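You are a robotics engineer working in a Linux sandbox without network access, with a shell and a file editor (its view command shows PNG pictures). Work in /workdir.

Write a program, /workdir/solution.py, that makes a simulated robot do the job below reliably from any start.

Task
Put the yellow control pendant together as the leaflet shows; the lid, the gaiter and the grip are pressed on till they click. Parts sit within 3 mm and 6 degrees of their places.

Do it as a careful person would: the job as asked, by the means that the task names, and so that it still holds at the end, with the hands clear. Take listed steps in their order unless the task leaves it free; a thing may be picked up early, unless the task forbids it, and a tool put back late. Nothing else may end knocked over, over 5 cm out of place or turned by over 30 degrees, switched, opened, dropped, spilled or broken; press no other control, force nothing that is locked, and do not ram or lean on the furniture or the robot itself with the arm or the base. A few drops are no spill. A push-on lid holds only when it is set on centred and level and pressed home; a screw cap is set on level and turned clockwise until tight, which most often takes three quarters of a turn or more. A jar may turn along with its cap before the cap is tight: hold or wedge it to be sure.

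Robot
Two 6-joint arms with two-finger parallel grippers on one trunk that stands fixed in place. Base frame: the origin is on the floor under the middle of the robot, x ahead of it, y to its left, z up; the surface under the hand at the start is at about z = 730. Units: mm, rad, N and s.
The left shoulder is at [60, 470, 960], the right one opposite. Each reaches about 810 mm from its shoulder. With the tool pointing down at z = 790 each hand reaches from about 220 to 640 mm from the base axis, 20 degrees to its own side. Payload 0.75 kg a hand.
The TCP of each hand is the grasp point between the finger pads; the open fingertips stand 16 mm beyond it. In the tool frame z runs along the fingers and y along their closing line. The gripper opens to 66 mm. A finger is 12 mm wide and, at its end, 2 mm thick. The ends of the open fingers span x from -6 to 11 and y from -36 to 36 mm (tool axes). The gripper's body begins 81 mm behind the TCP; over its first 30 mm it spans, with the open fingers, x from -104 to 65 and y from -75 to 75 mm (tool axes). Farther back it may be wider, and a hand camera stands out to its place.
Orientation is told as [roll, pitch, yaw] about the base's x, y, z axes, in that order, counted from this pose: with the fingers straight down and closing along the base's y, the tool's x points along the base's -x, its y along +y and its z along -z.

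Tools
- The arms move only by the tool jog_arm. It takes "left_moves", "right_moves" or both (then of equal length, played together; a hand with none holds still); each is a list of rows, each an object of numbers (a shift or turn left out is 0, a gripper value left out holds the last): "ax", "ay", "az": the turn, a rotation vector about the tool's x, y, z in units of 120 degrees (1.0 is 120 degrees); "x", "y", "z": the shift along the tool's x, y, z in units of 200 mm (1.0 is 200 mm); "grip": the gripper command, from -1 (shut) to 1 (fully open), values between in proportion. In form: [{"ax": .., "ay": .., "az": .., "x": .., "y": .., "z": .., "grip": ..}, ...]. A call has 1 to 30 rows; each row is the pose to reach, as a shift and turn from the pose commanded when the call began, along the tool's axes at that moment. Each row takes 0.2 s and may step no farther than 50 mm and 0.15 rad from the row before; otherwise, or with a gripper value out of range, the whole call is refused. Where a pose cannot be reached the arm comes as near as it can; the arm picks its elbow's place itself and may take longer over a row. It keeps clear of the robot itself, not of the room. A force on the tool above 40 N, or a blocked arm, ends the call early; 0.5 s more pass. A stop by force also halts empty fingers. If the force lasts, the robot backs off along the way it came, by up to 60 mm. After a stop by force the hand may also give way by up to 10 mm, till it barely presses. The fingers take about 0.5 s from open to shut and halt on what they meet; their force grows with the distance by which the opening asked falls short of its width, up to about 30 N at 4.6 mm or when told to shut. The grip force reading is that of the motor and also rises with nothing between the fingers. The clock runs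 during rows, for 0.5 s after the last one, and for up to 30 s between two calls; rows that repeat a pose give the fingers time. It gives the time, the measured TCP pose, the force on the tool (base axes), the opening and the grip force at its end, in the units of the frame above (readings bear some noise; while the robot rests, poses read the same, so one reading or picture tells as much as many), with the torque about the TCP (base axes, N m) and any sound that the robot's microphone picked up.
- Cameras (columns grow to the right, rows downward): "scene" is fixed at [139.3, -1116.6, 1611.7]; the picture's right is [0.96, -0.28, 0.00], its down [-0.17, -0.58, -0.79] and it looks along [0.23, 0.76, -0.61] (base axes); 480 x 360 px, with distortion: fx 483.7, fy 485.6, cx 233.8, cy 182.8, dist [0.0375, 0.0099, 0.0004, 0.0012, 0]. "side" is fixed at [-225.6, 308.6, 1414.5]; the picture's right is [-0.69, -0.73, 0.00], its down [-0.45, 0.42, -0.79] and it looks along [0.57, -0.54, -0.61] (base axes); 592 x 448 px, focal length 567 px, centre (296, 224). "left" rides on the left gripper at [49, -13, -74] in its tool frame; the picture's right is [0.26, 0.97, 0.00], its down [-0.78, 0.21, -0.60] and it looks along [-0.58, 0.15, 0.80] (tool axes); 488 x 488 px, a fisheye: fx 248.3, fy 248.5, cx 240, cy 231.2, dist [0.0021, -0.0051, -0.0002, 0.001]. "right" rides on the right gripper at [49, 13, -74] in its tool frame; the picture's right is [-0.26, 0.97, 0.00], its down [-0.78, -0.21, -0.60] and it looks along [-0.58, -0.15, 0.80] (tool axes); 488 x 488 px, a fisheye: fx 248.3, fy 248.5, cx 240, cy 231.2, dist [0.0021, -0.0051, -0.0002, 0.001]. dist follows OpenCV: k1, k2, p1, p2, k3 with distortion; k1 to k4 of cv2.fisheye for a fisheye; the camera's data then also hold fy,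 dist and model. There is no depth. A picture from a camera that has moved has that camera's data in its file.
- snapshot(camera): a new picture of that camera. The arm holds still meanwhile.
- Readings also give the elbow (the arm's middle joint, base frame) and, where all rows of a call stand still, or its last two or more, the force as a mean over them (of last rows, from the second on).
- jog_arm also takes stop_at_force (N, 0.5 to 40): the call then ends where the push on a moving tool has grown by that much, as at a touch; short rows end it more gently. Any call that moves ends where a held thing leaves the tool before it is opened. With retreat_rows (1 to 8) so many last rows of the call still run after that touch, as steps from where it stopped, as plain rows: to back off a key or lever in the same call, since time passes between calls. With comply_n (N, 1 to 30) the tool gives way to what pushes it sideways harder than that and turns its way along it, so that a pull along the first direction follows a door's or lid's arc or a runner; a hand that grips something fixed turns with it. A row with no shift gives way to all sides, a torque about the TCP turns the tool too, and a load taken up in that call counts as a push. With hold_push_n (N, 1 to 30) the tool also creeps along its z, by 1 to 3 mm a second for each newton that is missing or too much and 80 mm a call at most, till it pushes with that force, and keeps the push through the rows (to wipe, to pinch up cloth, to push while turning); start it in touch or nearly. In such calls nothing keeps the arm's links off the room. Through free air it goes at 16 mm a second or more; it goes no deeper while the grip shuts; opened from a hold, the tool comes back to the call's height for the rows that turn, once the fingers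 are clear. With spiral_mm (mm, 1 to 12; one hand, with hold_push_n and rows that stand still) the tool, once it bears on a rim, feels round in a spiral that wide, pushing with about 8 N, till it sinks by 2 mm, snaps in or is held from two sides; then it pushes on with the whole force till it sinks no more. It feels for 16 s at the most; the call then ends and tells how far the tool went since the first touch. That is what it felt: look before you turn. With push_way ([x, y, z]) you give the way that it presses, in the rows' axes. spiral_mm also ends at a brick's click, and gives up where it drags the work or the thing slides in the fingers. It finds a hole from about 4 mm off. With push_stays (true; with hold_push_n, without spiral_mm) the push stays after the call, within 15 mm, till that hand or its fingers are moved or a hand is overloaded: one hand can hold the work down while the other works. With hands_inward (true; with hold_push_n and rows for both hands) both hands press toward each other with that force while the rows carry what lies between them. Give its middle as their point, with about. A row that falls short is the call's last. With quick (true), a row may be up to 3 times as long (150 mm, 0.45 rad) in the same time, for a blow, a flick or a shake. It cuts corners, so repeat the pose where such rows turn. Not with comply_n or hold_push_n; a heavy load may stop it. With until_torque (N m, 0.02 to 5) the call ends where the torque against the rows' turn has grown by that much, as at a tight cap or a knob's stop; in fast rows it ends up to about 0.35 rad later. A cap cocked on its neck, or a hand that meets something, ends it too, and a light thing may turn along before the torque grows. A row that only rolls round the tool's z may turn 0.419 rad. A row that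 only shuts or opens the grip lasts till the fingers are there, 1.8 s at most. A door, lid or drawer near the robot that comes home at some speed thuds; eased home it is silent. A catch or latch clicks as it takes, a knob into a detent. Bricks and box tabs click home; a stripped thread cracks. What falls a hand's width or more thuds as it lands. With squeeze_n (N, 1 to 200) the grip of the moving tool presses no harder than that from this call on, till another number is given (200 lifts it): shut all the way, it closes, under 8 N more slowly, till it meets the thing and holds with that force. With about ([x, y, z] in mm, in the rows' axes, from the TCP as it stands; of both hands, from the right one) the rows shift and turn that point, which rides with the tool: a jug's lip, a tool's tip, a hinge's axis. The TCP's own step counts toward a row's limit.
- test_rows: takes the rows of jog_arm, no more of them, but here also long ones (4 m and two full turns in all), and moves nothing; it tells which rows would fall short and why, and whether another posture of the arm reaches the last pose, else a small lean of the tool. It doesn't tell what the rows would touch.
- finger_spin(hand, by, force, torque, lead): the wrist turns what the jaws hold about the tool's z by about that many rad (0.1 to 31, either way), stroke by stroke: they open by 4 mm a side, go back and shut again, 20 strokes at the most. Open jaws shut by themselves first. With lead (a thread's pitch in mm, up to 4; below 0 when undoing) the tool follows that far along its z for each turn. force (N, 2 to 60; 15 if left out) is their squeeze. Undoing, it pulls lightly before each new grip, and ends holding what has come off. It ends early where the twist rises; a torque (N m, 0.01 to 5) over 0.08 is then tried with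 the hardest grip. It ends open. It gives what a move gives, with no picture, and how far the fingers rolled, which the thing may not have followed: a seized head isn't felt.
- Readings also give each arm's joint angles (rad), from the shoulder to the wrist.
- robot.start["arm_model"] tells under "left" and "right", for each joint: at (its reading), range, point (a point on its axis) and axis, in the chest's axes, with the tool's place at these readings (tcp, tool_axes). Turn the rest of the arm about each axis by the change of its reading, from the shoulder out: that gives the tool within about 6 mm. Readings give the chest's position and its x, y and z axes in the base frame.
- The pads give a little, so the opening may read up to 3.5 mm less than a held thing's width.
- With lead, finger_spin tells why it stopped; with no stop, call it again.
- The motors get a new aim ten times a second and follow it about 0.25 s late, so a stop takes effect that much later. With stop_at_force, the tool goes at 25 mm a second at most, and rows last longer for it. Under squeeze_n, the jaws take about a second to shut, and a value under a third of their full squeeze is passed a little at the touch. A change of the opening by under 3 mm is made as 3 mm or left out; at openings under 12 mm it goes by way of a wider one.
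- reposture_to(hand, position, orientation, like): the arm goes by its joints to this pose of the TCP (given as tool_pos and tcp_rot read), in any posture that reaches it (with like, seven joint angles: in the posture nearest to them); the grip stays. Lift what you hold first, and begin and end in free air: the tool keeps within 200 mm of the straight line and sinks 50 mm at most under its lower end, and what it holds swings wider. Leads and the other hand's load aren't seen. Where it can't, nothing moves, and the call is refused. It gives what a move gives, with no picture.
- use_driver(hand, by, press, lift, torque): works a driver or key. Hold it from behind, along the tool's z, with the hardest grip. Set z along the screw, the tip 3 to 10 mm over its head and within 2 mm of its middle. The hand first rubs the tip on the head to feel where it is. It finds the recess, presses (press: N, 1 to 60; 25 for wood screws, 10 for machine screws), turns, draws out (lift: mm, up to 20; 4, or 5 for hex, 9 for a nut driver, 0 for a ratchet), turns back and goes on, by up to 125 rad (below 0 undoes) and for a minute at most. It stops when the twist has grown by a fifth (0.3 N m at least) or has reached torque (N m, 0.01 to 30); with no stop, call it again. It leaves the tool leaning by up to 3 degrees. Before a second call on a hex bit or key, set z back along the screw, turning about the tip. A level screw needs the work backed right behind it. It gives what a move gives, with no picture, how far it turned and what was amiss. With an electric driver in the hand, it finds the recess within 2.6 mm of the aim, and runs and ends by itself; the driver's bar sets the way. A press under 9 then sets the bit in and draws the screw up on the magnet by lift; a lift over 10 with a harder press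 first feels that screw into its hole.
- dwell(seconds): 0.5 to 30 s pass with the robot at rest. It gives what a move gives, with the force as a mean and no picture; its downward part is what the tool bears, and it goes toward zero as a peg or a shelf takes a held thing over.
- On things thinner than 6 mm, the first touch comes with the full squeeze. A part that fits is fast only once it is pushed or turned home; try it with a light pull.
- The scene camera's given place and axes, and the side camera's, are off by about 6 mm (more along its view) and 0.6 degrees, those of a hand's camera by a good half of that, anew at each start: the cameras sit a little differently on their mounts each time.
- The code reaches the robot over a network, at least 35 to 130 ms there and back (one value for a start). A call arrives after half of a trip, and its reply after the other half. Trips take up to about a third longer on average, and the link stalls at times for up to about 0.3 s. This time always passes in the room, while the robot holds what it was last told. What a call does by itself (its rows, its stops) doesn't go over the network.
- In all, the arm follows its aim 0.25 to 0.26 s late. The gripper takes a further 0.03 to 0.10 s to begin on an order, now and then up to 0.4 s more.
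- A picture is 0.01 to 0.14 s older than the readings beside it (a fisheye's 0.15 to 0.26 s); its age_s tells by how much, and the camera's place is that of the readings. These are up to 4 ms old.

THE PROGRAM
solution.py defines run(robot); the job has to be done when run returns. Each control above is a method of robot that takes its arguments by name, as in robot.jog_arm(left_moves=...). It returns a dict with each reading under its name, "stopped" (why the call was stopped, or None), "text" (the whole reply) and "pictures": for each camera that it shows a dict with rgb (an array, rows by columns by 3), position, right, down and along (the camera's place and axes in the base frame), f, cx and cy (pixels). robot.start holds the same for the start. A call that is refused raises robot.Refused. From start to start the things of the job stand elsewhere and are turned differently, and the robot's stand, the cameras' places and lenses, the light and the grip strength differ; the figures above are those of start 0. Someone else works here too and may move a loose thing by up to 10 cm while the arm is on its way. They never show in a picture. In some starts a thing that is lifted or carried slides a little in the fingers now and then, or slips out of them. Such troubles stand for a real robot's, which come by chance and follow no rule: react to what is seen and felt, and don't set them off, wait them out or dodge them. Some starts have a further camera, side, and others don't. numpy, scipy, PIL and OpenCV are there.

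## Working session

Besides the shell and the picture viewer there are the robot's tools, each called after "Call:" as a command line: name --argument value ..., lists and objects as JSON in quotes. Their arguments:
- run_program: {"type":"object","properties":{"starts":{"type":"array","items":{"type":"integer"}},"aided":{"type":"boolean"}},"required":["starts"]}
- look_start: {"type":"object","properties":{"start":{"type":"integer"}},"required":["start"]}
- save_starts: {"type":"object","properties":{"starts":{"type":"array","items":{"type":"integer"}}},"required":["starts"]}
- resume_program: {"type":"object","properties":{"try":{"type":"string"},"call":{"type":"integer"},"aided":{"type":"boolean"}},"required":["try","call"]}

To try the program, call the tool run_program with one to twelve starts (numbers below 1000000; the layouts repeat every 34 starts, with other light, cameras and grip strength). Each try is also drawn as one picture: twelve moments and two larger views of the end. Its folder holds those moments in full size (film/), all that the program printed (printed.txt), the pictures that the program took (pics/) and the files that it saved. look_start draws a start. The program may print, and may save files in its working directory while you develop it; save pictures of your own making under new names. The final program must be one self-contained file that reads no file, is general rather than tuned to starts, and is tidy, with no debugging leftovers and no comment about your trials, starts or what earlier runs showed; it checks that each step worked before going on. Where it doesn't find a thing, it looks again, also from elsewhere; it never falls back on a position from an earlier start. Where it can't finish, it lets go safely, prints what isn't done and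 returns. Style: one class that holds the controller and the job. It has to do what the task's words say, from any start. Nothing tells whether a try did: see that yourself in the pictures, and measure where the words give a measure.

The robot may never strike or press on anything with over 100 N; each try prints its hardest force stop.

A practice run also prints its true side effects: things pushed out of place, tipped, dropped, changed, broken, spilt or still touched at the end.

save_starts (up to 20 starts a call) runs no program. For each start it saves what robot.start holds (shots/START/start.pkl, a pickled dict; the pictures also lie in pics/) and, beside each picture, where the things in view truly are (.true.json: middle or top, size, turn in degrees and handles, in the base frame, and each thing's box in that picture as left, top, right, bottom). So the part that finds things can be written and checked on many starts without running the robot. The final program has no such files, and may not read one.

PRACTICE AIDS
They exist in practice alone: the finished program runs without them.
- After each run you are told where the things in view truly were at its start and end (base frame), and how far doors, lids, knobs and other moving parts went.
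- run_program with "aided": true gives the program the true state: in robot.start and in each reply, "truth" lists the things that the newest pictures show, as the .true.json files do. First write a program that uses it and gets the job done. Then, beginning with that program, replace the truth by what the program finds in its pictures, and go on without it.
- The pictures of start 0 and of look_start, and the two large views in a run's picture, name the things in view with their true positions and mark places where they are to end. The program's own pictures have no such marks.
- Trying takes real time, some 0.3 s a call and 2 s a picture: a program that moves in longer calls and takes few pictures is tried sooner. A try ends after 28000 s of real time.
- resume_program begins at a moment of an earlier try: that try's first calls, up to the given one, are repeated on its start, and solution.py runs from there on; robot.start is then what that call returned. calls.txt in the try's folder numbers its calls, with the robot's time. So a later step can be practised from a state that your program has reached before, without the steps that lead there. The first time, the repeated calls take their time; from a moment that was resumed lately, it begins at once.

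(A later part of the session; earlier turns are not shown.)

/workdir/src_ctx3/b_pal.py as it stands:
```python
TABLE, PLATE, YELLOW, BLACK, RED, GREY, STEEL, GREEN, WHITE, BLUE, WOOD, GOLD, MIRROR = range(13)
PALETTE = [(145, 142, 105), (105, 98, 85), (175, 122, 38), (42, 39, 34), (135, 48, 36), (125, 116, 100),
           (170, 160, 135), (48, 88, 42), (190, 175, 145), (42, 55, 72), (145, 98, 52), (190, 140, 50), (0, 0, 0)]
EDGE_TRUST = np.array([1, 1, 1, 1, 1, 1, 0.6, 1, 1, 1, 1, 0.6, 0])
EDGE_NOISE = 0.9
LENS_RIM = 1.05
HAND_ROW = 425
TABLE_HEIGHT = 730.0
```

```bash
cd /workdir; cat src/a_geom.py src/b_pal.py src/c_vision.py
```

```text
import time
from dataclasses import dataclass
from functools import cached_property, lru_cache

import cv2
import numpy as np
from scipy import ndimage
from scipy.optimize import least_squares
from scipy.spatial import ConvexHull
from scipy.spatial.transform import Rotation

# ---------------------------------------------------------------- geometry

UP = np.array([0.0, 0.0, 1.0])
TOOL_DOWN = np.diag([-1.0, 1.0, -1.0])


def unit(v):
    v = np.asarray(v, float)
    return v / (np.linalg.norm(v, axis=-1, keepdims=True) + 1e-12)


def norm(v):
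    return float(np.linalg.norm(v))


def turn(vector):
    """Rotation matrix of a rotation vector."""
    return cv2.Rodrigues(np.asarray(vector, float).reshape(3))[0]


def turn_vector(matrix):
    """Rotation vector of a rotation matrix."""
    spin = np.array([matrix[2, 1] - matrix[1, 2], matrix[0, 2] - matrix[2, 0], matrix[1, 0] - matrix[0, 1]]) / 2
    cosine = (np.trace(matrix[:3, :3]) - 1) / 2
    if cosine < -0.9:
        return Rotation.from_matrix(matrix[:3, :3]).as_rotvec()
    return spin * np.arctan2(norm(spin) + 1e-12, cosine) / (norm(spin) + 1e-12)


def about_y(angle):
    c, s = np.cos(angle), np.sin(angle)
    return np.array([[c, 0, s], [0, 1, 0], [-s, 0, c]])


def about_z(angle):
    c, s = np.cos(angle), np.sin(angle)
    return np.array([[c, -s, 0], [s, c, 0], [0, 0, 1]])


def frame(place=(0, 0, 0), axes=None, yaw=None):
    """A pose as a 4 x 4 matrix."""
    pose = np.eye(4)
    pose[:3, 3] = place
    if axes is not None:
        pose[:3, :3] = axes
    if yaw is not None:
        pose[:3, :3] = turn(UP * yaw) @ pose[:3, :3]
    return pose


def inverse(pose):
    return frame(-pose[:3, :3].T @ pose[:3, 3], pose[:3, :3].T)


def apply(pose, points):
    return np.asarray(points, float) @ pose[:3, :3].T + pose[:3, 3]


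def step(change):
    """The pose of a shift and a turn, given as six numbers."""
    return frame(change[:3], turn(change[3:]))


def gap(start, end):
    """The shift and turn from one pose to another, in the first one's axes."""
    between = inverse(start) @ end
    return np.r_[between[:3, 3], turn_vector(between)]


def shifted(pose, by):
    return frame(by) @ pose


def heading(pose):
    return float(np.arctan2(pose[1, 0], pose[0, 0]))


def lean(pose):
    return float(np.arccos(np.clip(abs(pose[2, 2]), 0, 1)))


def surety(information, least_spread):
    """The matrix that scales a fit's errors to unit size; it is never surer than the least spread."""
    return np.linalg.inv(np.linalg.cholesky(np.linalg.inv(information) + np.diag(np.square(least_spread))))


def information_in(pose, spread, pivot):
    """The information matrix of a pose that may shift and turn so much about a point and along the axes of its parent."""
    rates = np.kron(np.eye(2), pose[:3, :3])
    rates[:3, 3:] = np.cross(pose[:3, :3].T, pivot - pose[:3, 3]).T
    return rates.T @ np.diag(np.asarray(spread, float) ** -2) @ rates


def levelled(pose):
    return frame(pose[:3, 3], yaw=heading(pose))


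def grid(low, high, pitch):
    return np.stack(np.meshgrid(np.arange(low[0], high[0], pitch), np.arange(low[1], high[1], pitch)), -1)


def lifted(spots, height):
    return np.concatenate([spots, np.full(spots.shape[:-1] + (1,), height)], -1)


def wrap(angle, period=2 * np.pi):
    return (angle + period / 2) % period - period / 2


# ---------------------------------------------------------------- shapes


def tube_span(origin, rays, x, y, radius, slope=0.0):
    """Where rays enter and leave an upright cone whose radius is radius + slope * z."""
    ox, oy, r = origin[0] - x, origin[1] - y, radius + slope * origin[2]
    a = rays[:, 0] ** 2 + rays[:, 1] ** 2 - (slope * rays[:, 2]) ** 2
    a = np.where(np.abs(a) < 1e-9, 1e-9, a)
    b = ox * rays[:, 0] + oy * rays[:, 1] - r * slope * rays[:, 2]
    square = b * b - a * (ox * ox + oy * oy - r * r)
    root = np.sqrt(np.maximum(square, 0))
    first, second = (-b - root) / a, (-b + root) / a
    widening = slope * rays[:, 2] > 0
    enter = np.where(a > 0, first, np.where(widening, first, -1e9))
    leave = np.where(a > 0, second, np.where(widening, 1e9, second))
    return np.where((square < 0) & (a > 0), 1e9, enter), leave


def circle(x, y, z, radius, spacing):
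    angle = np.linspace(0, 2 * np.pi, max(16, int(2 * np.pi * radius / spacing)), endpoint=False)
    c, s = np.cos(angle), np.sin(angle)
    return np.c_[x + radius * c, y + radius * s, z + 0 * c], np.c_[-s, c, 0 * c]


def line(start, end, spacing):
    count = max(1, int(round(norm(end - start) / spacing)))
    share = (np.arange(count) + 0.5) / count
    return start + share[:, None] * (end - start), np.tile(unit(end - start), (count, 1))


class Solid:
    """A convex body of one colour with upright round holes through it."""

    def __init__(self, colour, corners, holes):
        self.colour, self.corners, self.holes = colour, np.asarray(corners, float), holes
        self.low, self.high = self.corners.min(0), self.corners.max(0)
        self.middle = (self.low + self.high) / 2
        self.radius = norm(self.high - self.middle)

    def hit(self, origin, rays):
        """Distance and surface normal where each ray meets the body."""
        enter, leave, normal = self.span(origin, rays)
        for x, y, radius in self.holes:
            first, last = tube_span(origin, rays, x, y, radius)
            through = (first <= enter) & (enter < last)
            enter = np.where(through, last, enter)
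            wall = origin + rays[through] * last[through, None]
            normal[through] = unit(np.c_[x - wall[:, 0], y - wall[:, 1], 0 * wall[:, 0]])
        return np.where((enter < leave) & (enter > 0), enter, np.inf), normal

    def distance(self, points):
        """About how far points are outside the body."""
        inside_holes = [radius - np.hypot(points[:, 0] - x, points[:, 1] - y) for x, y, radius in self.holes]
        return np.max([self.outer_distance(points), *inside_holes], 0)

    def edges(self, eye, spacing):
        """Pairs of points and tangents along all edges and outlines."""
        rims = [circle(x, y, z, r, spacing) for x, y, r in self.holes for z in (self.low[2], self.high[2])]
        return rims + self.outer_edges(eye, spacing)


class Hull(Solid):
    """The convex hull of some corners."""

    def __init__(self, colour, corners, holes=()):
        super().__init__(colour, corners, holes)
        hull = ConvexHull(self.corners)
        self.planes = np.unique(hull.equations.round(6), axis=0)
        self.sides = {tuple(sorted(np.delete(face, k)))
                      for i, face in enumerate(hull.simplices) for k, j in enumerate(hull.neighbors[i])
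                      if hull.equations[i, :3] @ hull.equations[j, :3] < 0.9999}

    def span(self, origin, rays):
        rate = rays @ self.planes[:, :3].T
        rate[rate == 0] = 1e-12
        reach = -(self.planes[:, :3] @ origin + self.planes[:, 3]) / rate
        entries = np.where(rate < 0, reach, -np.inf)
        return entries.max(1), np.where(rate > 0, reach, np.inf).min(1), self.planes[entries.argmax(1), :3]

    def outer_distance(self, points):
        return (points @ self.planes[:, :3].T + self.planes[:, 3]).max(1)

    def outer_edges(self, eye, spacing):
        return [line(self.corners[i], self.corners[j], spacing) for i, j in self.sides]


def box(colour, xs, ys, zs, holes=()):
    return Hull(colour, [(x, y, z) for x in xs for y in ys for z in zs], holes)


class Round(Solid):
    """An upright cylinder or cone, with a bore if one is given."""

    def __init__(self, colour, radii, zs, x=0.0, y=0.0, bore=0.0):
        self.x, self.y, self.zs, self.radii = x, y, zs, np.broadcast_to(radii, 2)
        rings = [circle(x, y, z, r, r)[0] for z, r in zip(zs, self.radii)]
        super().__init__(colour, np.vstack(rings), [(x, y, bore)] if bore else [])
        self.slope = (self.radii[1] - self.radii[0]) / (zs[1] - zs[0])

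    def span(self, origin, rays):
        side, leave = tube_span(origin, rays, self.x, self.y, self.radii[0] - self.slope * self.zs[0], self.slope)
        ends = (np.array(self.zs)[:, None] - origin[2]) / (rays[:, 2] + 1e-12)
        outward = unit((origin + rays * side[:, None] - [self.x, self.y, 0]) * [1, 1, 0])
        normal = np.where((side > ends.min(0))[:, None], unit(outward - self.slope * UP), -np.sign(rays[:, 2:]) * UP)
        return np.maximum(side, ends.min(0)), np.minimum(leave, ends.max(0)), normal

    def outer_distance(self, points):
        radius = self.radii[0] + self.slope * (points[:, 2].clip(*self.zs) - self.zs[0])
        beside = np.hypot(points[:, 0] - self.x, points[:, 1] - self.y) - radius
        return np.maximum(beside, np.maximum(self.zs[0] - points[:, 2], points[:, 2] - self.zs[1]))

    def outer_edges(self, eye, spacing):
        found = [circle(self.x, self.y, z, r, spacing) for z, r in zip(self.zs, self.radii)]
        away = np.hypot(eye[0] - self.x, eye[1] - self.y)
        radius = self.radii[0] + self.slope * (eye[2] - self.zs[0])
        if abs(radius) < away:
            for sign in (-1, 1):
                angle = np.arctan2(eye[1] - self.y, eye[0] - self.x) + sign * np.arccos(radius / away)
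                ends = [np.array([self.x + r * np.cos(angle), self.y + r * np.sin(angle), z])
                        for z, r in zip(self.zs, self.radii)]
                found.append(line(*ends, spacing))
        return found


class Moved:
    """A solid at some pose within a larger shape."""

    def __init__(self, solid, pose):
        self.solid, self.pose, self.back = solid, pose, inverse(pose)
        self.colour, self.middle, self.radius = solid.colour, apply(pose, solid.middle), solid.radius

    def hit(self, origin, rays):
        depth, normal = self.solid.hit(apply(self.back, origin), rays @ self.pose[:3, :3])
        return depth, normal @ self.back[:3, :3]

    def edges(self, eye, spacing):
        return [(apply(self.pose, points), tangents @ self.back[:3, :3])
                for points, tangents in self.solid.edges(apply(self.back, eye), spacing)]


def cast(scene, origin, rays):
    """Depth, colour number and normal of what each ray meets first in a list of (solids, pose)."""
    depth, colour, normal = np.full(len(rays), np.inf), np.zeros(len(rays), int), np.tile(UP, (len(rays), 1))
    for solids, pose in scene:
        start, ways = apply(inverse(pose), origin), rays @ pose[:3, :3]
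        for solid in solids:
            toward = solid.middle - start
            near = np.flatnonzero((ways @ toward) ** 2 > toward @ toward - solid.radius ** 2)
            if len(near):
                reach, facing = solid.hit(start, ways[near])
                closer = reach < depth[near] - 1e-3
                near = near[closer]
                depth[near], colour[near], normal[near] = reach[closer], solid.colour, facing[closer] @ pose[:3, :3].T
    return depth, colour, normal


def skin(solids, spacing):
    """Points on the edges of some solids."""
    edges = [points for solid in solids for points, _ in solid.edges(solid.middle, spacing)]
    return np.vstack(edges + [solid.corners for solid in solids if isinstance(solid, Hull)])


def clearance(points, scene, enough=30.0):
    """The least distance from points to a list of (solids, pose)."""
    least = enough
    for solids, pose in scene:
        local = apply(inverse(pose), points)
        low, high = np.min([s.low for s in solids], 0), np.max([s.high for s in solids], 0)
        local = local[np.all((local > low - least) & (local < high + least), 1)]
        if len(local):
            least = min(least, *(solid.distance(local).min() for solid in solids))
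    return least


# ---------------------------------------------------------------- colours

TABLE, PLATE, YELLOW, BLACK, RED, GREY, STEEL, GREEN, WHITE, BLUE, WOOD, GOLD, MIRROR = range(13)
# For each colour: its lightness, redness and yellowness beside the table's, how much these vary, and how sharp its edges are.
PALETTE = np.array([
    (0.00, 0.00, 0.00, 0.11, 0.03, 0.05, 1.0),
    (-0.49, 0.07, -0.01, 0.20, 0.04, 0.06, 1.0),
    (-0.35, 0.27, 0.75, 0.25, 0.09, 0.22, 1.0),
    (-1.15, 0.04, -0.09, 0.18, 0.07, 0.09, 1.0),
    (-0.65, 0.80, 0.02, 0.22, 0.22, 0.07, 1.0),
    (-0.38, 0.04, -0.07, 0.16, 0.03, 0.05, 1.0),
    (0.15, 0.02, -0.11, 0.20, 0.03, 0.05, 0.6),
    (-0.69, -0.36, 0.28, 0.18, 0.15, 0.10, 1.0),
    (0.15, 0.04, -0.05, 0.20, 0.04, 0.06, 1.0),
    (-0.60, -0.10, -0.27, 0.22, 0.08, 0.13, 1.0),
    (-0.24, 0.24, 0.28, 0.20, 0.06, 0.08, 1.0),
    (-0.45, 0.15, 0.52, 0.25, 0.12, 0.16, 0.6),
    (0.00, 0.00, 0.00, 1.00, 0.10, 0.10, 0.0)], np.float32)
TONES, TONE_SPREADS, EDGE_TRUST = PALETTE[:, :3], PALETTE[:, 3:6], PALETTE[:, 6]
TONE_WEIGHT = np.array([0.45, 1.3, 1.0])
EDGE_NOISE = 0.9
LENS_RIM = 1.05
HAND_ROW = 425
TABLE_HEIGHT = 730.0
WORK_AREA = np.array([(170.0, -620.0), (760.0, 340.0)])


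# ---------------------------------------------------------------- pictures


def tone(rgb):
    """Lightness, redness and yellowness on a log scale."""
    log = np.log(np.asarray(rgb, np.float32) + 10)
    r, g, b = log[..., 0], log[..., 1], log[..., 2]
    return np.stack([(r + g + b) / 3, r - g, g - b], -1)


class Picture:
    """A camera's picture with its lens and its pose in the base frame."""

    def __init__(self, data):
        self.rgb = np.asarray(data["rgb"], np.float32)
        self.focal = np.array([data["f"], data.get("fy", data["f"])])
        self.centre = np.array([data["cx"], data["cy"]])
        self.fisheye = data.get("model") == "fisheye"
        self.dist = np.array(data.get("dist", np.zeros(5)), float)
        axes = np.array([data["right"], data["down"], data["along"]], float).T
        self.pose = frame(data["position"], Rotation.from_matrix(axes).as_matrix())
        self.hidden = np.zeros(self.rgb.shape[:2], np.uint8)

    def pixels(self, points):
        """Pixels of points given in the camera's frame."""
        x, y, z = np.moveaxis(points, -1, 0)
        if self.fisheye:
            radius = np.hypot(x, y) + 1e-9
            angle = np.arctan2(radius, z)
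            scale = angle * np.polyval(np.r_[self.dist[::-1], 1], angle ** 2) / radius
            return np.stack([x * scale, y * scale], -1) * self.focal + self.centre
        x, y = x / np.maximum(z, 1e-3), y / np.maximum(z, 1e-3)
        k1, k2, p1, p2, k3 = self.dist
        r2 = np.minimum(x * x + y * y, 4)
        scale = 1 + r2 * (k1 + r2 * (k2 + r2 * k3))
        bent = [x * scale + 2 * p1 * x * y + p2 * (r2 + 2 * x * x), y * scale + p1 * (r2 + 2 * y * y) + 2 * p2 * x * y]
        return np.stack(bent, -1) * self.focal + self.centre

    def project(self, points):
        return self.pixels(apply(inverse(self.pose), points))

    def rays(self, pixels):
        """Unit directions of pixels, in the base frame."""
        flat = (np.asarray(pixels, float) - self.centre) / self.focal
        if self.fisheye:
            radius = np.linalg.norm(flat, axis=-1, keepdims=True) + 1e-9
            angle = radius
            for _ in range(3):
                angle = radius / np.polyval(np.r_[self.dist[::-1], 1], angle ** 2)
            ways = np.concatenate([flat / radius * np.sin(angle), np.cos(angle)], -1)
        else:
            ways = np.concatenate([flat, np.ones_like(flat[..., :1])], -1)
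            for _ in range(3):
                ways[..., :2] += flat - (self.pixels(ways) - self.centre) / self.focal
        return unit(ways) @ self.pose[:3, :3].T

    def sample(self, pixels, image=None):
        """Interpolated values at an array of pixels."""
        image = self.rgb if image is None else image
        grid = pixels.astype(np.float32).reshape(len(pixels), -1, 2)
        values = cv2.remap(image, grid, None, cv2.INTER_LINEAR, borderMode=cv2.BORDER_REPLICATE)
        return values.reshape(pixels.shape[:-1] + image.shape[2:])

    def hide(self, solids, pose):
        """Mark the pixels that the hand covers."""
        eye = apply(inverse(pose), self.pose[:3, 3])
        for solid in solids:
            ways = unit(solid.corners - eye)
            ahead = unit(ways.mean(0))
            flat = ways / (ways @ ahead)[:, None] @ np.linalg.svd(ahead[None])[2][1:].T
            rim = solid.corners[ConvexHull(flat).vertices]
            rim = np.linspace(rim, np.roll(rim, -1, 0), 10, axis=1).reshape(-1, 3)
            cv2.fillPoly(self.hidden, [(self.project(apply(pose, rim)) * 4).round().astype(np.int32)], 1, shift=2)
        self.hidden = cv2.dilate(self.hidden, cv2.getStructuringElement(cv2.MORPH_ELLIPSE, (5, 5)))
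        self.hidden[HAND_ROW:] = 1

    def shows(self, pixels):
        """Whether pixels lie in the picture and clear of the hand."""
        inside = np.all((pixels > 3) & (pixels < np.array(self.rgb.shape[1::-1]) - 4), -1)
        if self.fisheye:
            inside &= np.linalg.norm((pixels - self.centre) / self.focal, axis=-1) < LENS_RIM
        spots = np.where(inside[..., None], pixels, 0).round().astype(int)
        return inside & (self.hidden[spots[..., 1], spots[..., 0]] == 0)

    @cached_property
    def likeness(self):
        """For each colour, how much each pixel looks like it when set against the table around it."""
        tones, pixels = tone(cv2.GaussianBlur(self.rgb, (0, 0), 0.6)), grid((0, 0), self.rgb.shape[1::-1], 1)
        spots = self.project(lifted(grid(WORK_AREA[0] + 80, WORK_AREA[1] - 160, 4), TABLE_HEIGHT))
        seen = self.sample(spots, tones)[self.shows(spots) & (self.sample(spots, tones)[..., 1] < 0.14)]
        tones -= np.median(seen[seen[:, 0] >= np.percentile(seen[:, 0], 30)], 0) if len(seen) else 0
        plain = (np.all(np.abs(tones) < (0.45, 0.06, 0.1), -1) & self.shows(pixels)).astype(np.float32)[..., None]
        tones -= cv2.GaussianBlur(tones * plain, (0, 0), 16) / (cv2.GaussianBlur(plain, (0, 0), 16)[..., None] + 0.02)
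        misses = (tones - TONES[:, None, None]) / TONE_SPREADS[:, None, None]
        misses[..., 0] = np.maximum(misses[..., 0], -misses[..., 0] / 1.7)
        return np.exp(-0.5 * np.square(misses).sum(-1))

    def covered(self, scene):
        """The pixels that the hand or a known thing takes up."""
        pixels = grid((0, 0), self.rgb.shape[1::-1], 2)
        depth = cast(scene, self.pose[:3, 3], self.rays(pixels).reshape(-1, 3))[0].reshape(pixels.shape[:2])
        mask = cv2.dilate(np.isfinite(depth).astype(np.uint8), np.ones((3, 3))) | ~self.shows(pixels)
        return cv2.resize(mask, self.rgb.shape[1::-1], interpolation=cv2.INTER_NEAREST)


class Pattern:
    """Points at which a resting shape shows its colours, and points around it at which the table shows."""

    def __init__(self, solids, stance):
        self.radius = max(norm(apply(stance, solid.middle)[:2]) + solid.radius for solid in solids)
        pitch, eye = self.radius / 90, UP * 1e4
        spots = grid([-1.3 * self.radius - 5] * 2, [1.3 * self.radius + 5] * 2, pitch)
        depth, colours, _ = cast([(solids, stance)], eye, unit(lifted(spots, 0) - eye).reshape(-1, 3))
        tops, colours = (np.linalg.norm(lifted(spots, 0) - eye, axis=-1) - depth.reshape(spots.shape[:2])), colours.reshape(spots.shape[:2])
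        self.radius = np.linalg.norm(spots[colours != TABLE], axis=1).max()
        self.cell = max(2.0, self.radius / 24)
        self.groups, random = {}, np.random.default_rng(0)
        for colour in set(colours.flat) - {MIRROR, GOLD}:
            inward = ndimage.distance_transform_edt(colours == colour) * pitch
            if colour == TABLE:
                chosen = np.abs(inward - 2.2 * self.cell) < pitch
            else:
                chosen = inward >= min(0.6 * inward.max(), self.cell)
            points = np.c_[spots[chosen], (tops[chosen].clip(0) / 2 / self.cell).round() * 2 * self.cell]
            self.groups[colour] = random.permutation(points)[:28]
        self.shares = {colour: np.sqrt(np.sum(colours == colour)) for colour in self.groups if colour != TABLE}
        self.main, self.top = max(self.shares, key=self.shares.get), np.percentile(tops[colours != TABLE], 70)

    def match(self, picture, covered, area, period, count):
        """The best places and turns for the shape within an area of the table, each with a score of up to one."""
        pad = int(self.radius / self.cell) + 5
        spots = grid(area[0] - pad * self.cell, area[1] + pad * self.cell, self.cell)
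        likeness, size = picture.likeness, np.subtract(spots.shape[:2], 2 * pad)

        @lru_cache(maxsize=None)
        def layer(colour, height):
            rival = self.main if colour == TABLE else TABLE
            odds = likeness[colour] / (likeness[colour] + likeness[rival] + 0.01)
            image = np.where(covered, np.float32(0.7 if colour == TABLE else 0.2), odds)
            values = picture.sample(picture.project(lifted(spots, TABLE_HEIGHT + height)), image)
            if colour == TABLE:
                return np.maximum(values, layer(TABLE, 0)) if height else values
            return cv2.dilate(values, np.ones((2, 2))) if self.cell > 2 else values

        def mean(colour, yaw):
            total, points = np.zeros(size, np.float32), self.groups[colour]
            for (x, y, _), height in zip((points @ about_z(yaw).T / self.cell).round().astype(int) + pad, points[:, 2]):
                total += layer(colour, self.top if colour == TABLE else height)[y:y + size[0], x:x + size[1]]
            return total / len(points)

        best, yaws = np.zeros(size, np.float32), np.zeros(size)
        for yaw in np.linspace(0, period, int(period * self.radius / self.cell / 1.6) + 1, endpoint=False):
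            score = mean(TABLE, yaw)
            for colour, share in self.shares.items():
                score *= mean(colour, yaw) ** float(share / sum(self.shares.values()))
            yaws[score > best] = yaw
            best = np.maximum(best, score)
        places, found = spots[pad:-pad, pad:-pad], []
        for _ in range(count):
            index = np.unravel_index(best.argmax(), size)
            found.append((float(best[index]), frame([*places[index], TABLE_HEIGHT], yaw=yaws[index])))
            best[np.linalg.norm(places - places[index], axis=-1) < max(12, 0.4 * self.radius)] = 0
        return found


class Outline:
    """The edges of a shape that a picture should show, and where it does show them."""

    def __init__(self, picture, solids, pose, scene=(), spacing=3.0):
        eye = picture.pose[:3, 3]
        local_eye = apply(inverse(pose), eye)
        parts = []
        for solid in solids:
            pitch = spacing * max(norm(solid.middle - local_eye), 60) / picture.focal[0]
            parts += solid.edges(local_eye, pitch)
        points, tangents = (np.vstack(part) for part in zip(*parts))
        world = apply(pose, points)
        pixels = picture.project(world)
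        along = picture.project(apply(pose, points + 0.1 * tangents)) - pixels
        distance = np.linalg.norm(world - eye, axis=1)
        keep = picture.shows(pixels) & (np.linalg.norm(along, axis=1) > 0.025 * picture.focal[0] / distance)
        scene = [(solids, pose), *scene]
        keep[keep] = cast(scene, eye, unit(world[keep] - eye))[0] > distance[keep] - 0.25
        points, pixels, across = points[keep], pixels[keep], unit(along[keep])[:, ::-1] * [1, -1]
        sides = np.vstack([pixels - 0.9 * across, pixels + 0.9 * across])
        _, colour, normal = cast(scene, eye, picture.rays(sides))
        tones = TONES[colour] + np.outer(normal[:, 2].clip(0, 1) - 1, [0.45, 0, 0])
        (colour_a, colour_b), (tone_a, tone_b) = np.split(colour, 2), np.split(tones, 2)
        contrast = (tone_b - tone_a) * TONE_WEIGHT
        crease = colour_a == colour_b
        keep = (np.linalg.norm(contrast, axis=1) > 0.1) & ~(crease & (colour_a != YELLOW) & (colour_a != GREY))
        keep &= (colour_a != MIRROR) & (colour_b != MIRROR)
        self.picture, self.points, self.pixels, self.across = picture, points[keep], pixels[keep], across[keep]
        self.contrast, self.colours = contrast[keep], np.c_[colour_a, colour_b][keep]
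        self.trust = np.where(crease, 0.4, 1.0)[keep] * EDGE_TRUST[self.colours].min(1)
        self.found, self.weight = self.pixels, self.trust

    def search(self, pose, reach):
        """Look across each edge, up to reach pixels from where the pose puts it."""
        pixels = self.picture.project(apply(pose, self.points))
        offsets = np.arange(-2 * round(reach) - 7, 2 * round(reach) + 8) / 2
        spots = pixels[:, None] + offsets[None, :, None] * self.across[:, None]
        along = self.across[:, None, ::-1] * [1, -1]
        profile = sum(self.picture.sample(spots + k * along) for k in (-1, 0, 1)) / 3
        tones = tone(profile) * TONE_WEIGHT
        change = (tones[:, 6:] - tones[:, :-6])[:, 2:-2]
        size = np.linalg.norm(self.contrast, axis=1)
        match = np.einsum("nkc,nc->nk", change, self.contrast / size[:, None])
        match = np.clip(match / np.minimum(size, 0.35)[:, None], 0, None) ** 0.7
        match *= np.clip(np.einsum("nkc,nc->nk", unit(change), unit(self.contrast)), 0, 1)
        match *= self.picture.shows(spots[:, 5:-5])
        best = (match * np.exp(-0.5 * (offsets[5:-5] / reach) ** 2)).argmax(1)
        rows = np.arange(len(best))
        way = unit(profile[rows, best + 8] - profile[rows, best + 2])
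        slope = np.einsum("nkc,nc->nk", profile[:, 2:] - profile[:, :-2], way)
        window = best[:, None] + 4 + np.arange(-3, 4)
        peak = window[rows, slope[rows[:, None], window].argmax(1)]
        before, top, after = (slope[rows, peak + k] for k in (-1, 0, 1))
        fine = np.clip((before - after) / (2 * np.minimum(before + after - 2 * top, -1e-3)), -1, 1)
        self.found = pixels + (offsets[peak + 1] + fine / 2)[:, None] * self.across
        self.quality = np.clip((match[rows, best] - 0.25) / 0.5, 0, 1)
        self.weight = self.trust * self.quality

    def misses(self, pose):
        return np.sum((self.picture.project(apply(pose, self.points)) - self.found) * self.across, 1)

    def agreement(self, pose):
        """The share of the edges that lie where the pose puts them."""
        return float(np.sum(self.weight * (np.abs(self.misses(pose)) < 1.1)) / (self.trust.sum() + 4))


def fit_shape(picture, solids, guess, spread, scene=(), reaches=(6, 4, 2.5, 1.5), start=None):
    """Move a shape till its edges match a picture; spread tells how sure the guess is, in its own axes.

    Gives the pose, the share of edges that agree, and the information matrix.
    """
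    spread = np.asarray(spread, float)
    prior = np.diag(spread ** -2.0) if spread.ndim == 1 else spread
    pose, nudges = guess if start is None else start, np.diag([0.02] * 3 + [2e-4] * 3)
    for reach in reaches:
        outline = Outline(picture, solids, pose, scene)
        if len(outline.points) < 8:
            return guess, 0.0, prior
        outline.search(pose, reach)
        for scale in np.geomspace(reach / 2, max(reach / 5, 0.45), 4):
            miss = outline.misses(pose)
            rates = np.stack([(outline.misses(pose @ step(n)) - miss) / n.sum() for n in nudges], 1)
            weight = outline.weight / (1 + (miss / scale) ** 2) ** 2 / EDGE_NOISE ** 2
            information = rates.T @ (weight[:, None] * rates) + prior
            pose = pose @ step(-np.linalg.solve(information, rates.T @ (weight * miss) + prior @ gap(guess, pose)))
    return pose, outline.agreement(pose), information
```

```bash
cd /workdir; cat src/d_arm.py src/e_shapes.py
```

```text
# ---------------------------------------------------------------- arms

JOINT_LIMITS = np.array([(-3.0, 3.0), (-1.7, 1.19), (0.45, 2.9), (-2.6, 2.6), (0.25, 2.15), (-2.98, 2.98)])
MOUNT_SPREAD = np.array([3, 3, 3, 0.008, 0.008, 0.008])
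OFFSET_SPREAD = 0.03
WRIST_REACH = 597.0


class Arm:
    """What is known of one arm: its links, its readings, their errors and the seat of its camera."""

    def __init__(self, side, start):
        model = start["arm_model"][side]
        shoulder, elbow, wrist = np.array(model["point"])[[1, 3, 5]]
        self.side, self.shoulder = side, shoulder + start["chest position"]
        self.upper, self.fore, self.hand = norm(elbow - shoulder), norm(wrist - elbow), norm(model["tcp"] - wrist)
        self.crank = np.arcsin(np.cross(UP, unit(elbow - shoulder)) @ model["axis"][1]) - model["at"][1]
        self.offsets, self.sightings, self.load = np.zeros(6), [], None
        self.read(start)
        self.aim = self.reading + self.sag(self.reading)
        self.mount = inverse(self.pose) @ Picture(start["pictures"][side]).pose
        self.finger_sighting = inverse(self.mount), np.diag(1 / MOUNT_SPREAD)
        self.elbow_way = 1

    def read(self, reply):
        axes = Rotation.from_euler("xyz", reply[self.side + "_tcp_rot"]).as_matrix() @ TOOL_DOWN
        self.reading = self.solve(frame(reply[self.side + "_tool_pos"], axes))
        self.opening = reply[self.side + "_grip_width"]
        self.force = np.array(reply.get(self.side + "_mean force", reply[self.side + "_ft_force"]))

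    @property
    def angles(self):
        return self.reading + self.offsets

    @property
    def pose(self):
        return self.forward(self.angles)

    def forward(self, q):
        """The tool's pose at some joint angles."""
        waist = about_z(q[0])
        forearm = waist @ about_y(q[1] + q[2])
        axes = forearm @ about_z(q[3]) @ about_y(q[4]) @ about_z(q[5])
        elbow = self.shoulder + self.upper * (waist @ about_y(q[1] + self.crank))[:, 2]
        return frame(elbow + self.fore * forearm[:, 2] + self.hand * axes[:, 2], axes)

    def solve(self, pose):
        """The joint angles of a pose; out of reach they are those of the stretched arm."""
        x, y, z = pose[:3, 3] - self.hand * pose[:3, 2] - self.shoulder
        cosine = (x * x + y * y + z * z - self.upper ** 2 - self.fore ** 2) / (2 * self.upper * self.fore)
        bend = np.arccos(min(1, max(-1, cosine)))
        rise = np.arctan2(self.fore * np.sin(bend), self.upper + self.fore * np.cos(bend))
        arm = np.arctan2(y, x), np.arctan2(np.hypot(x, y), z) - rise - self.crank, bend + self.crank
        wrist = (about_z(arm[0]) @ about_y(arm[1] + arm[2])).T @ pose[:3, :3]
        return np.array([*arm, np.arctan2(wrist[1, 2], wrist[0, 2]), np.arccos(min(1, max(-1, wrist[2, 2]))),
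                         np.arctan2(wrist[2, 1], -wrist[2, 0])])

    def room(self, q):
        """How far the nearest joint is from the end of its range."""
        reading = q - self.offsets
        return float(min((reading - JOINT_LIMITS[:, 0]).min(), (JOINT_LIMITS[:, 1] - reading).min()))

    def spare(self, pose):
        """How much farther out than a pose the arm could reach."""
        x, y, z = apply(pose, [0, 0, -self.hand]) - self.shoulder
        return float(np.sqrt(max(WRIST_REACH ** 2 - z * z, 0)) - np.hypot(x, y))

    def nearest(self, pose, inward=0.0):
        """The joint angles of a pose, drawn toward the shoulder as far as it is out of reach, or farther."""
        way = unit((apply(pose, [0, 0, -self.hand]) - self.shoulder) * [1, 1, 0])
        return self.solve(shifted(pose, way * min(self.spare(pose), -inward)))

    def rates(self, q):
        """How the tool's point moves with each joint."""
        place = self.forward(q)[:3, 3]
        return np.stack([(self.forward(q + 1e-4 * e)[:3, 3] - place) / 1e-4 for e in np.eye(6)], 1)

    def wrist(self, q):
        return apply(self.forward(q), [0, 0, -self.hand])

    def stretch(self, q):
        """The level distance from the shoulder to the wrist."""
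        return self.upper * np.sin(q[1] + self.crank) + self.fore * np.sin(q[1] + q[2])

    def sag(self, q):
        """By how much the joints' aims must lead them to bear the arm's weight."""
        return np.array([0, -4.3e-5 * self.stretch(q), -0.009, 0, 0, 0])

    def play(self, q):
        """By how much the joints' aims must lead them to overcome friction."""
        return np.array([0.003, 2.5e-5 * self.stretch(q), 0.008, 0.0035, 0.0035, 0.0035])

    def misfits(self, change, case):
        """How badly the sightings agree with a change to the offsets and the camera's seat."""
        offsets, mount = self.offsets + change[:6], self.mount @ step(change[6:12])
        seen, surety = self.finger_sighting
        misses = [offsets / OFFSET_SPREAD, surety @ gap(seen, inverse(mount))]
        for reading, seen, surety in self.sightings:
            misses.append(surety @ gap(seen, inverse(self.forward(reading + offsets) @ mount) @ case))
        return np.concatenate(misses)


# ---------------------------------------------------------------- the hand and the things

OPEN = 66.0
FINGERTIP = np.array([2.0, 0.0, 15.5])
BLADE = [(8.5, 0.1, 14.8), (-1.2, 0, 14.3), (8.5, 1.7, 14.8), (-1.2, 1.6, 14.3), (-26.6, 7.1, -57), (-26.6, 19, -57),
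         (26.5, 6, -48.3), (18, 22, -32)]
KNUCKLE = [(19 + 8.9 * np.cos(a), y, -51.1 + 8.9 * np.sin(a)) for a in np.arange(12) * np.pi / 6 for y in (8, 26.4)]
ROOT = [(x, y, z) for x in (-17.7, 20) for y in (7.3, 26.4) for z in (-58, -85)]
PAD = [(x, y, z) for x in (-6, 6) for y in (0, 2) for z in (0, 15.5)]
HAND_POINTS = skin([box(BLACK, (-19, 14), (-75, 75), (-111, -74)), box(BLACK, (-30, 30), (-38, 38), (-200, -100)),
                    box(BLACK, (-105, -20), (-23, 23), (-155, -99)), box(BLACK, (20, 64), (-26, 26), (-100, -68))], 10)
STAND_FRONT, STAND_TOP = 177.0, 836.5


@lru_cache(maxsize=None)
def fingers(opening, pieces=(0, 1, 2)):
    """The two fingers in the tool's frame."""
    return [Hull(BLACK, (np.array((BLADE, KNUCKLE, ROOT, PAD)[piece]) + [0, opening / 2, 0]) * [1, side, 1])
            for piece in pieces for side in (-1, 1)]


@lru_cache(maxsize=None)
def finger_points(opening):
    return np.vstack([skin(fingers(opening, (0, 3)), 4), skin(fingers(opening, (1, 2)), 20)])


def walls(colour, outer, inner, zs, x=0.0):
    """A rectangular frame, given by its outer and inner half sizes."""
    return [solid for k in (-1, 1) for solid in (
        box(colour, (x - outer[0], x + outer[0]), (k * inner[1], k * outer[1]), zs),
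        box(colour, (x + k * inner[0], x + k * outer[0]), (-inner[1], inner[1]), zs))]


def case_shape():
    solids = [box(PLATE, (-110, 110), (-48, 48), (0.8, 11.8)), box(YELLOW, (-87.2, 87.2), (-21.3, 21.3), (11.8, 16))]
    for k in (-1, 1):
        solids += [box(YELLOW, (-93.1, 93.1), (k * 21.3, k * 27.1), (11.8, 44)),
                   box(YELLOW, (-88.6, 88.6), (k * 21.3, k * 23), (44, 47.4)),
                   box(YELLOW, (k * 87.2, k * 93.1), (-21.3, 21.3), (11.8, 26)),
                   Round(MIRROR, 3, (16, 41.4), k * POST), Round(STEEL, 2.1, (41.4, 42.4), k * POST)]
        for j in (-1, 1):
            solids += [box(YELLOW, (k * 87.2, k * 93.1), (j * 8.45, j * 21.3), (26, 44)),
                       box(YELLOW, (k * 87.2, k * 88.6), (j * 13.2, j * 21.3), (44, 47.4))]
    return solids


POST, KEYS, STICK = 62.0, -25.0, 36.0
TILTS = np.radians([0, -10, 10, -20, 20, -28, 28, -35, 35, -42, 42])


@dataclass
class Grasp:
    """Where the pads meet a part, which way they close, and how far the tips go past that point."""
    point: tuple
    heading: float
    width: float
    bite: float
    cost: float = 0.0
    seats: bool = True

    def pose(self, tilt):
        """The tool's pose in the part's frame."""
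        axes = about_z(self.heading - np.pi / 2) @ about_y(tilt) @ TOOL_DOWN
        return frame(self.point, axes) @ frame(self.bite * UP - FINGERTIP)


@dataclass(eq=False)
class Hold:
    """A grasp at some tilt, with the tool's pose in the part's frame."""
    grasp: Grasp
    pose: np.ndarray
    cost: float


@dataclass
class Kind:
    """A kind of thing; it looks the same after a turn by a whole circle divided by its symmetry."""
    name: str
    solids: list
    symmetry: int = 1
    grasps: tuple = ()
    squeeze: float = 15.0
    entry: float = 0.0
    hover: float = 0.0
    arrival: float = 0.0
    drop: float = 0.0

    def __post_init__(self):
        self.points = skin(self.solids, 9)
        self.turns = [frame(yaw=2 * np.pi * k / self.symmetry) for k in range(self.symmetry)]
        self.height = max(solid.high[2] for solid in self.solids)
        self.middle = UP * self.height / 2
        self.holds = [Hold(grasp, grasp.pose(tilt), grasp.cost + (tilt / 0.6) ** 2) for grasp in self.grasps for tilt in TILTS]


ROUND, ALONG, ACROSS = 24, (0.0, np.pi), (np.pi / 2, -np.pi / 2)
CASE = Kind("case", case_shape(), 2)
GROMMET = Kind(
    "slot grommet",
    [box(BLACK, (-3.4, 3.4), (-8.1, 8.1), (0.6, 17.6)), *(box(BLACK, (k * 3.4, k * 7.45), (-12, 12), (0.6, 17.6)) for k in (-1, 1))],
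    2, [Grasp((0, 0, 10), 0, 15, 5), Grasp((0, 0, 13), 0, 15, 4, 0.2)], 20, entry=18, hover=25, arrival=30)
DAMPER = Kind(
    "damper ring", [Round(RED, 8, (0, 11.7), bore=3.5), Round(BLACK, 3.45, (0, 11.6))],
    ROUND, [Grasp((0, 0, 7.5), 0, 16, 3.5)], 5, entry=26.5, hover=31, arrival=38, drop=14)
BOARD = Kind(
    "joystick board",
    [box(GREEN, (-71, 71), (-18, 18), (0, 2.1), [(-POST, 0, 3.8), (POST, 0, 3.8)]),
     box(BLACK, (STICK - 11, STICK + 11), (-10.8, 10.8), (2.1, 14)), Round(MIRROR, 4, (14, 75), STICK),
     *walls(WHITE, (26.6, 16.5), (23.7, 13.6), (2.1, 6), KEYS), *(Round(GOLD, 5.9, (2.1, 2.3), KEYS + x) for x in (-12, 12))],
    1, [Grasp((STICK, 0, 10), heading, 22, 4) for heading in ALONG + ACROSS], 30, entry=14.5, hover=23, arrival=30)
KEYPAD = Kind(
    "keypad",
    [box(GREY, (-23.1, 23.1), (-13.1, 13.1), (0.5, 4.2)), *(Round(GREY, 7.9, (4.2, 27.4), x) for x in (-12, 12))],
    2, [Grasp((12, 0, 21), heading, 16, 5) for heading in ACROSS], 15, entry=4, hover=7.5, arrival=25)
GASKET = Kind(
    "gasket", walls(BLUE, (93, 27), (89.2, 23.2), (1, 3.2)),
    2, [Grasp((x, 0, 2.5), heading, 54, 2, abs(x) / 300) for x in (0, 35, 70) for heading in ACROSS], 10,
    entry=4, hover=8, arrival=70)
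LID = Kind(
    "lid",
    [box(YELLOW, (-93, 93), (-27, 27), (6.8, 11), [(KEYS - 12, 0, 9.5), (KEYS + 12, 0, 9.5), (STICK, 0, 11)]),
     Round(YELLOW, 14, (11, 15.5), STICK, bore=11)],
    1, [*(Grasp((x, 0, 9), heading, 54, 2.5, abs(x) / 100) for x in (0, -30, 30) for heading in ACROSS),
        *(Grasp((x, 0, 9), heading, 54, 2.5, 0.7, False) for x in (-60, 60) for heading in ACROSS),
        *(Grasp((STICK, 0, 13.5), k * np.pi / 4, 28, 2, 1.0, False) for k in range(8))], 30,
    entry=7, hover=13, arrival=72)
GAITER = Kind(
    "gaiter",
    [Round(BLACK, 21.9, (0, 2.8)), Round(BLACK, 18.4, (2.8, 7)), Round(BLACK, (18.4, 10.1), (7, 27)), Round(BLACK, 7, (27, 33.8))],
    ROUND, [Grasp((0, 0, 31), 0, 14, 3)], 15, entry=24, hover=55, arrival=60)
COLLAR = Kind(
    "collar", [Round(STEEL, 25.2, (9.2, 9.5), bore=19.6)],
    ROUND, [Grasp((0, 0, 5.5), 0, 50.5, 3.5)], 15, entry=5, hover=24, arrival=56)
GRIP = Kind(
    "grip",
    [Round(RED, (9.4, 12.4), (0, 4)), Round(RED, 12.4, (4, 20)), Round(RED, (12.4, 10.8), (20, 25)), Round(RED, (10.8, 6), (25, 27))],
    ROUND, [Grasp((0, 0, 14), 0, 25, 6)], 20, entry=15, hover=19, arrival=24)
REST = Kind(
    "board rest", [*(box(WOOD, (x - 7, x + 7), (-75, 75), (0, 12)) for x in (-40, 40)), box(WOOD, (-33, 33), (-12, 12), (0, 4))], 2)
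LEAFLET = Kind("leaflet", [Hull(WHITE, [(x, y, z) for x in (-210, 210) for y, z in ((-96, 0), (96, 0), (57, 265))])])


@dataclass(eq=False)
class Thing:
    """A thing on the table; a part has its seat in the frame of the thing that takes it."""
    kind: Kind
    base: "Thing" = None
    seat: np.ndarray = None
    pose: np.ndarray = None
    placed: bool = False

    @property
    def goal(self):
        return self.base.pose @ self.seat


@dataclass
class Load:
    """A part in a hand, and its pose in the tool's frame."""
    thing: Thing
    pose: np.ndarray
    width: float


@dataclass
class Plan:
    """How an arm takes a part and sets it down, with the part's turn at both ends; with no spot it goes to its seat."""
    cost: float
    arm: Arm
    hold: Hold
    margin: float
    first_turn: np.ndarray
    last_turn: np.ndarray
    spot: np.ndarray = None
```

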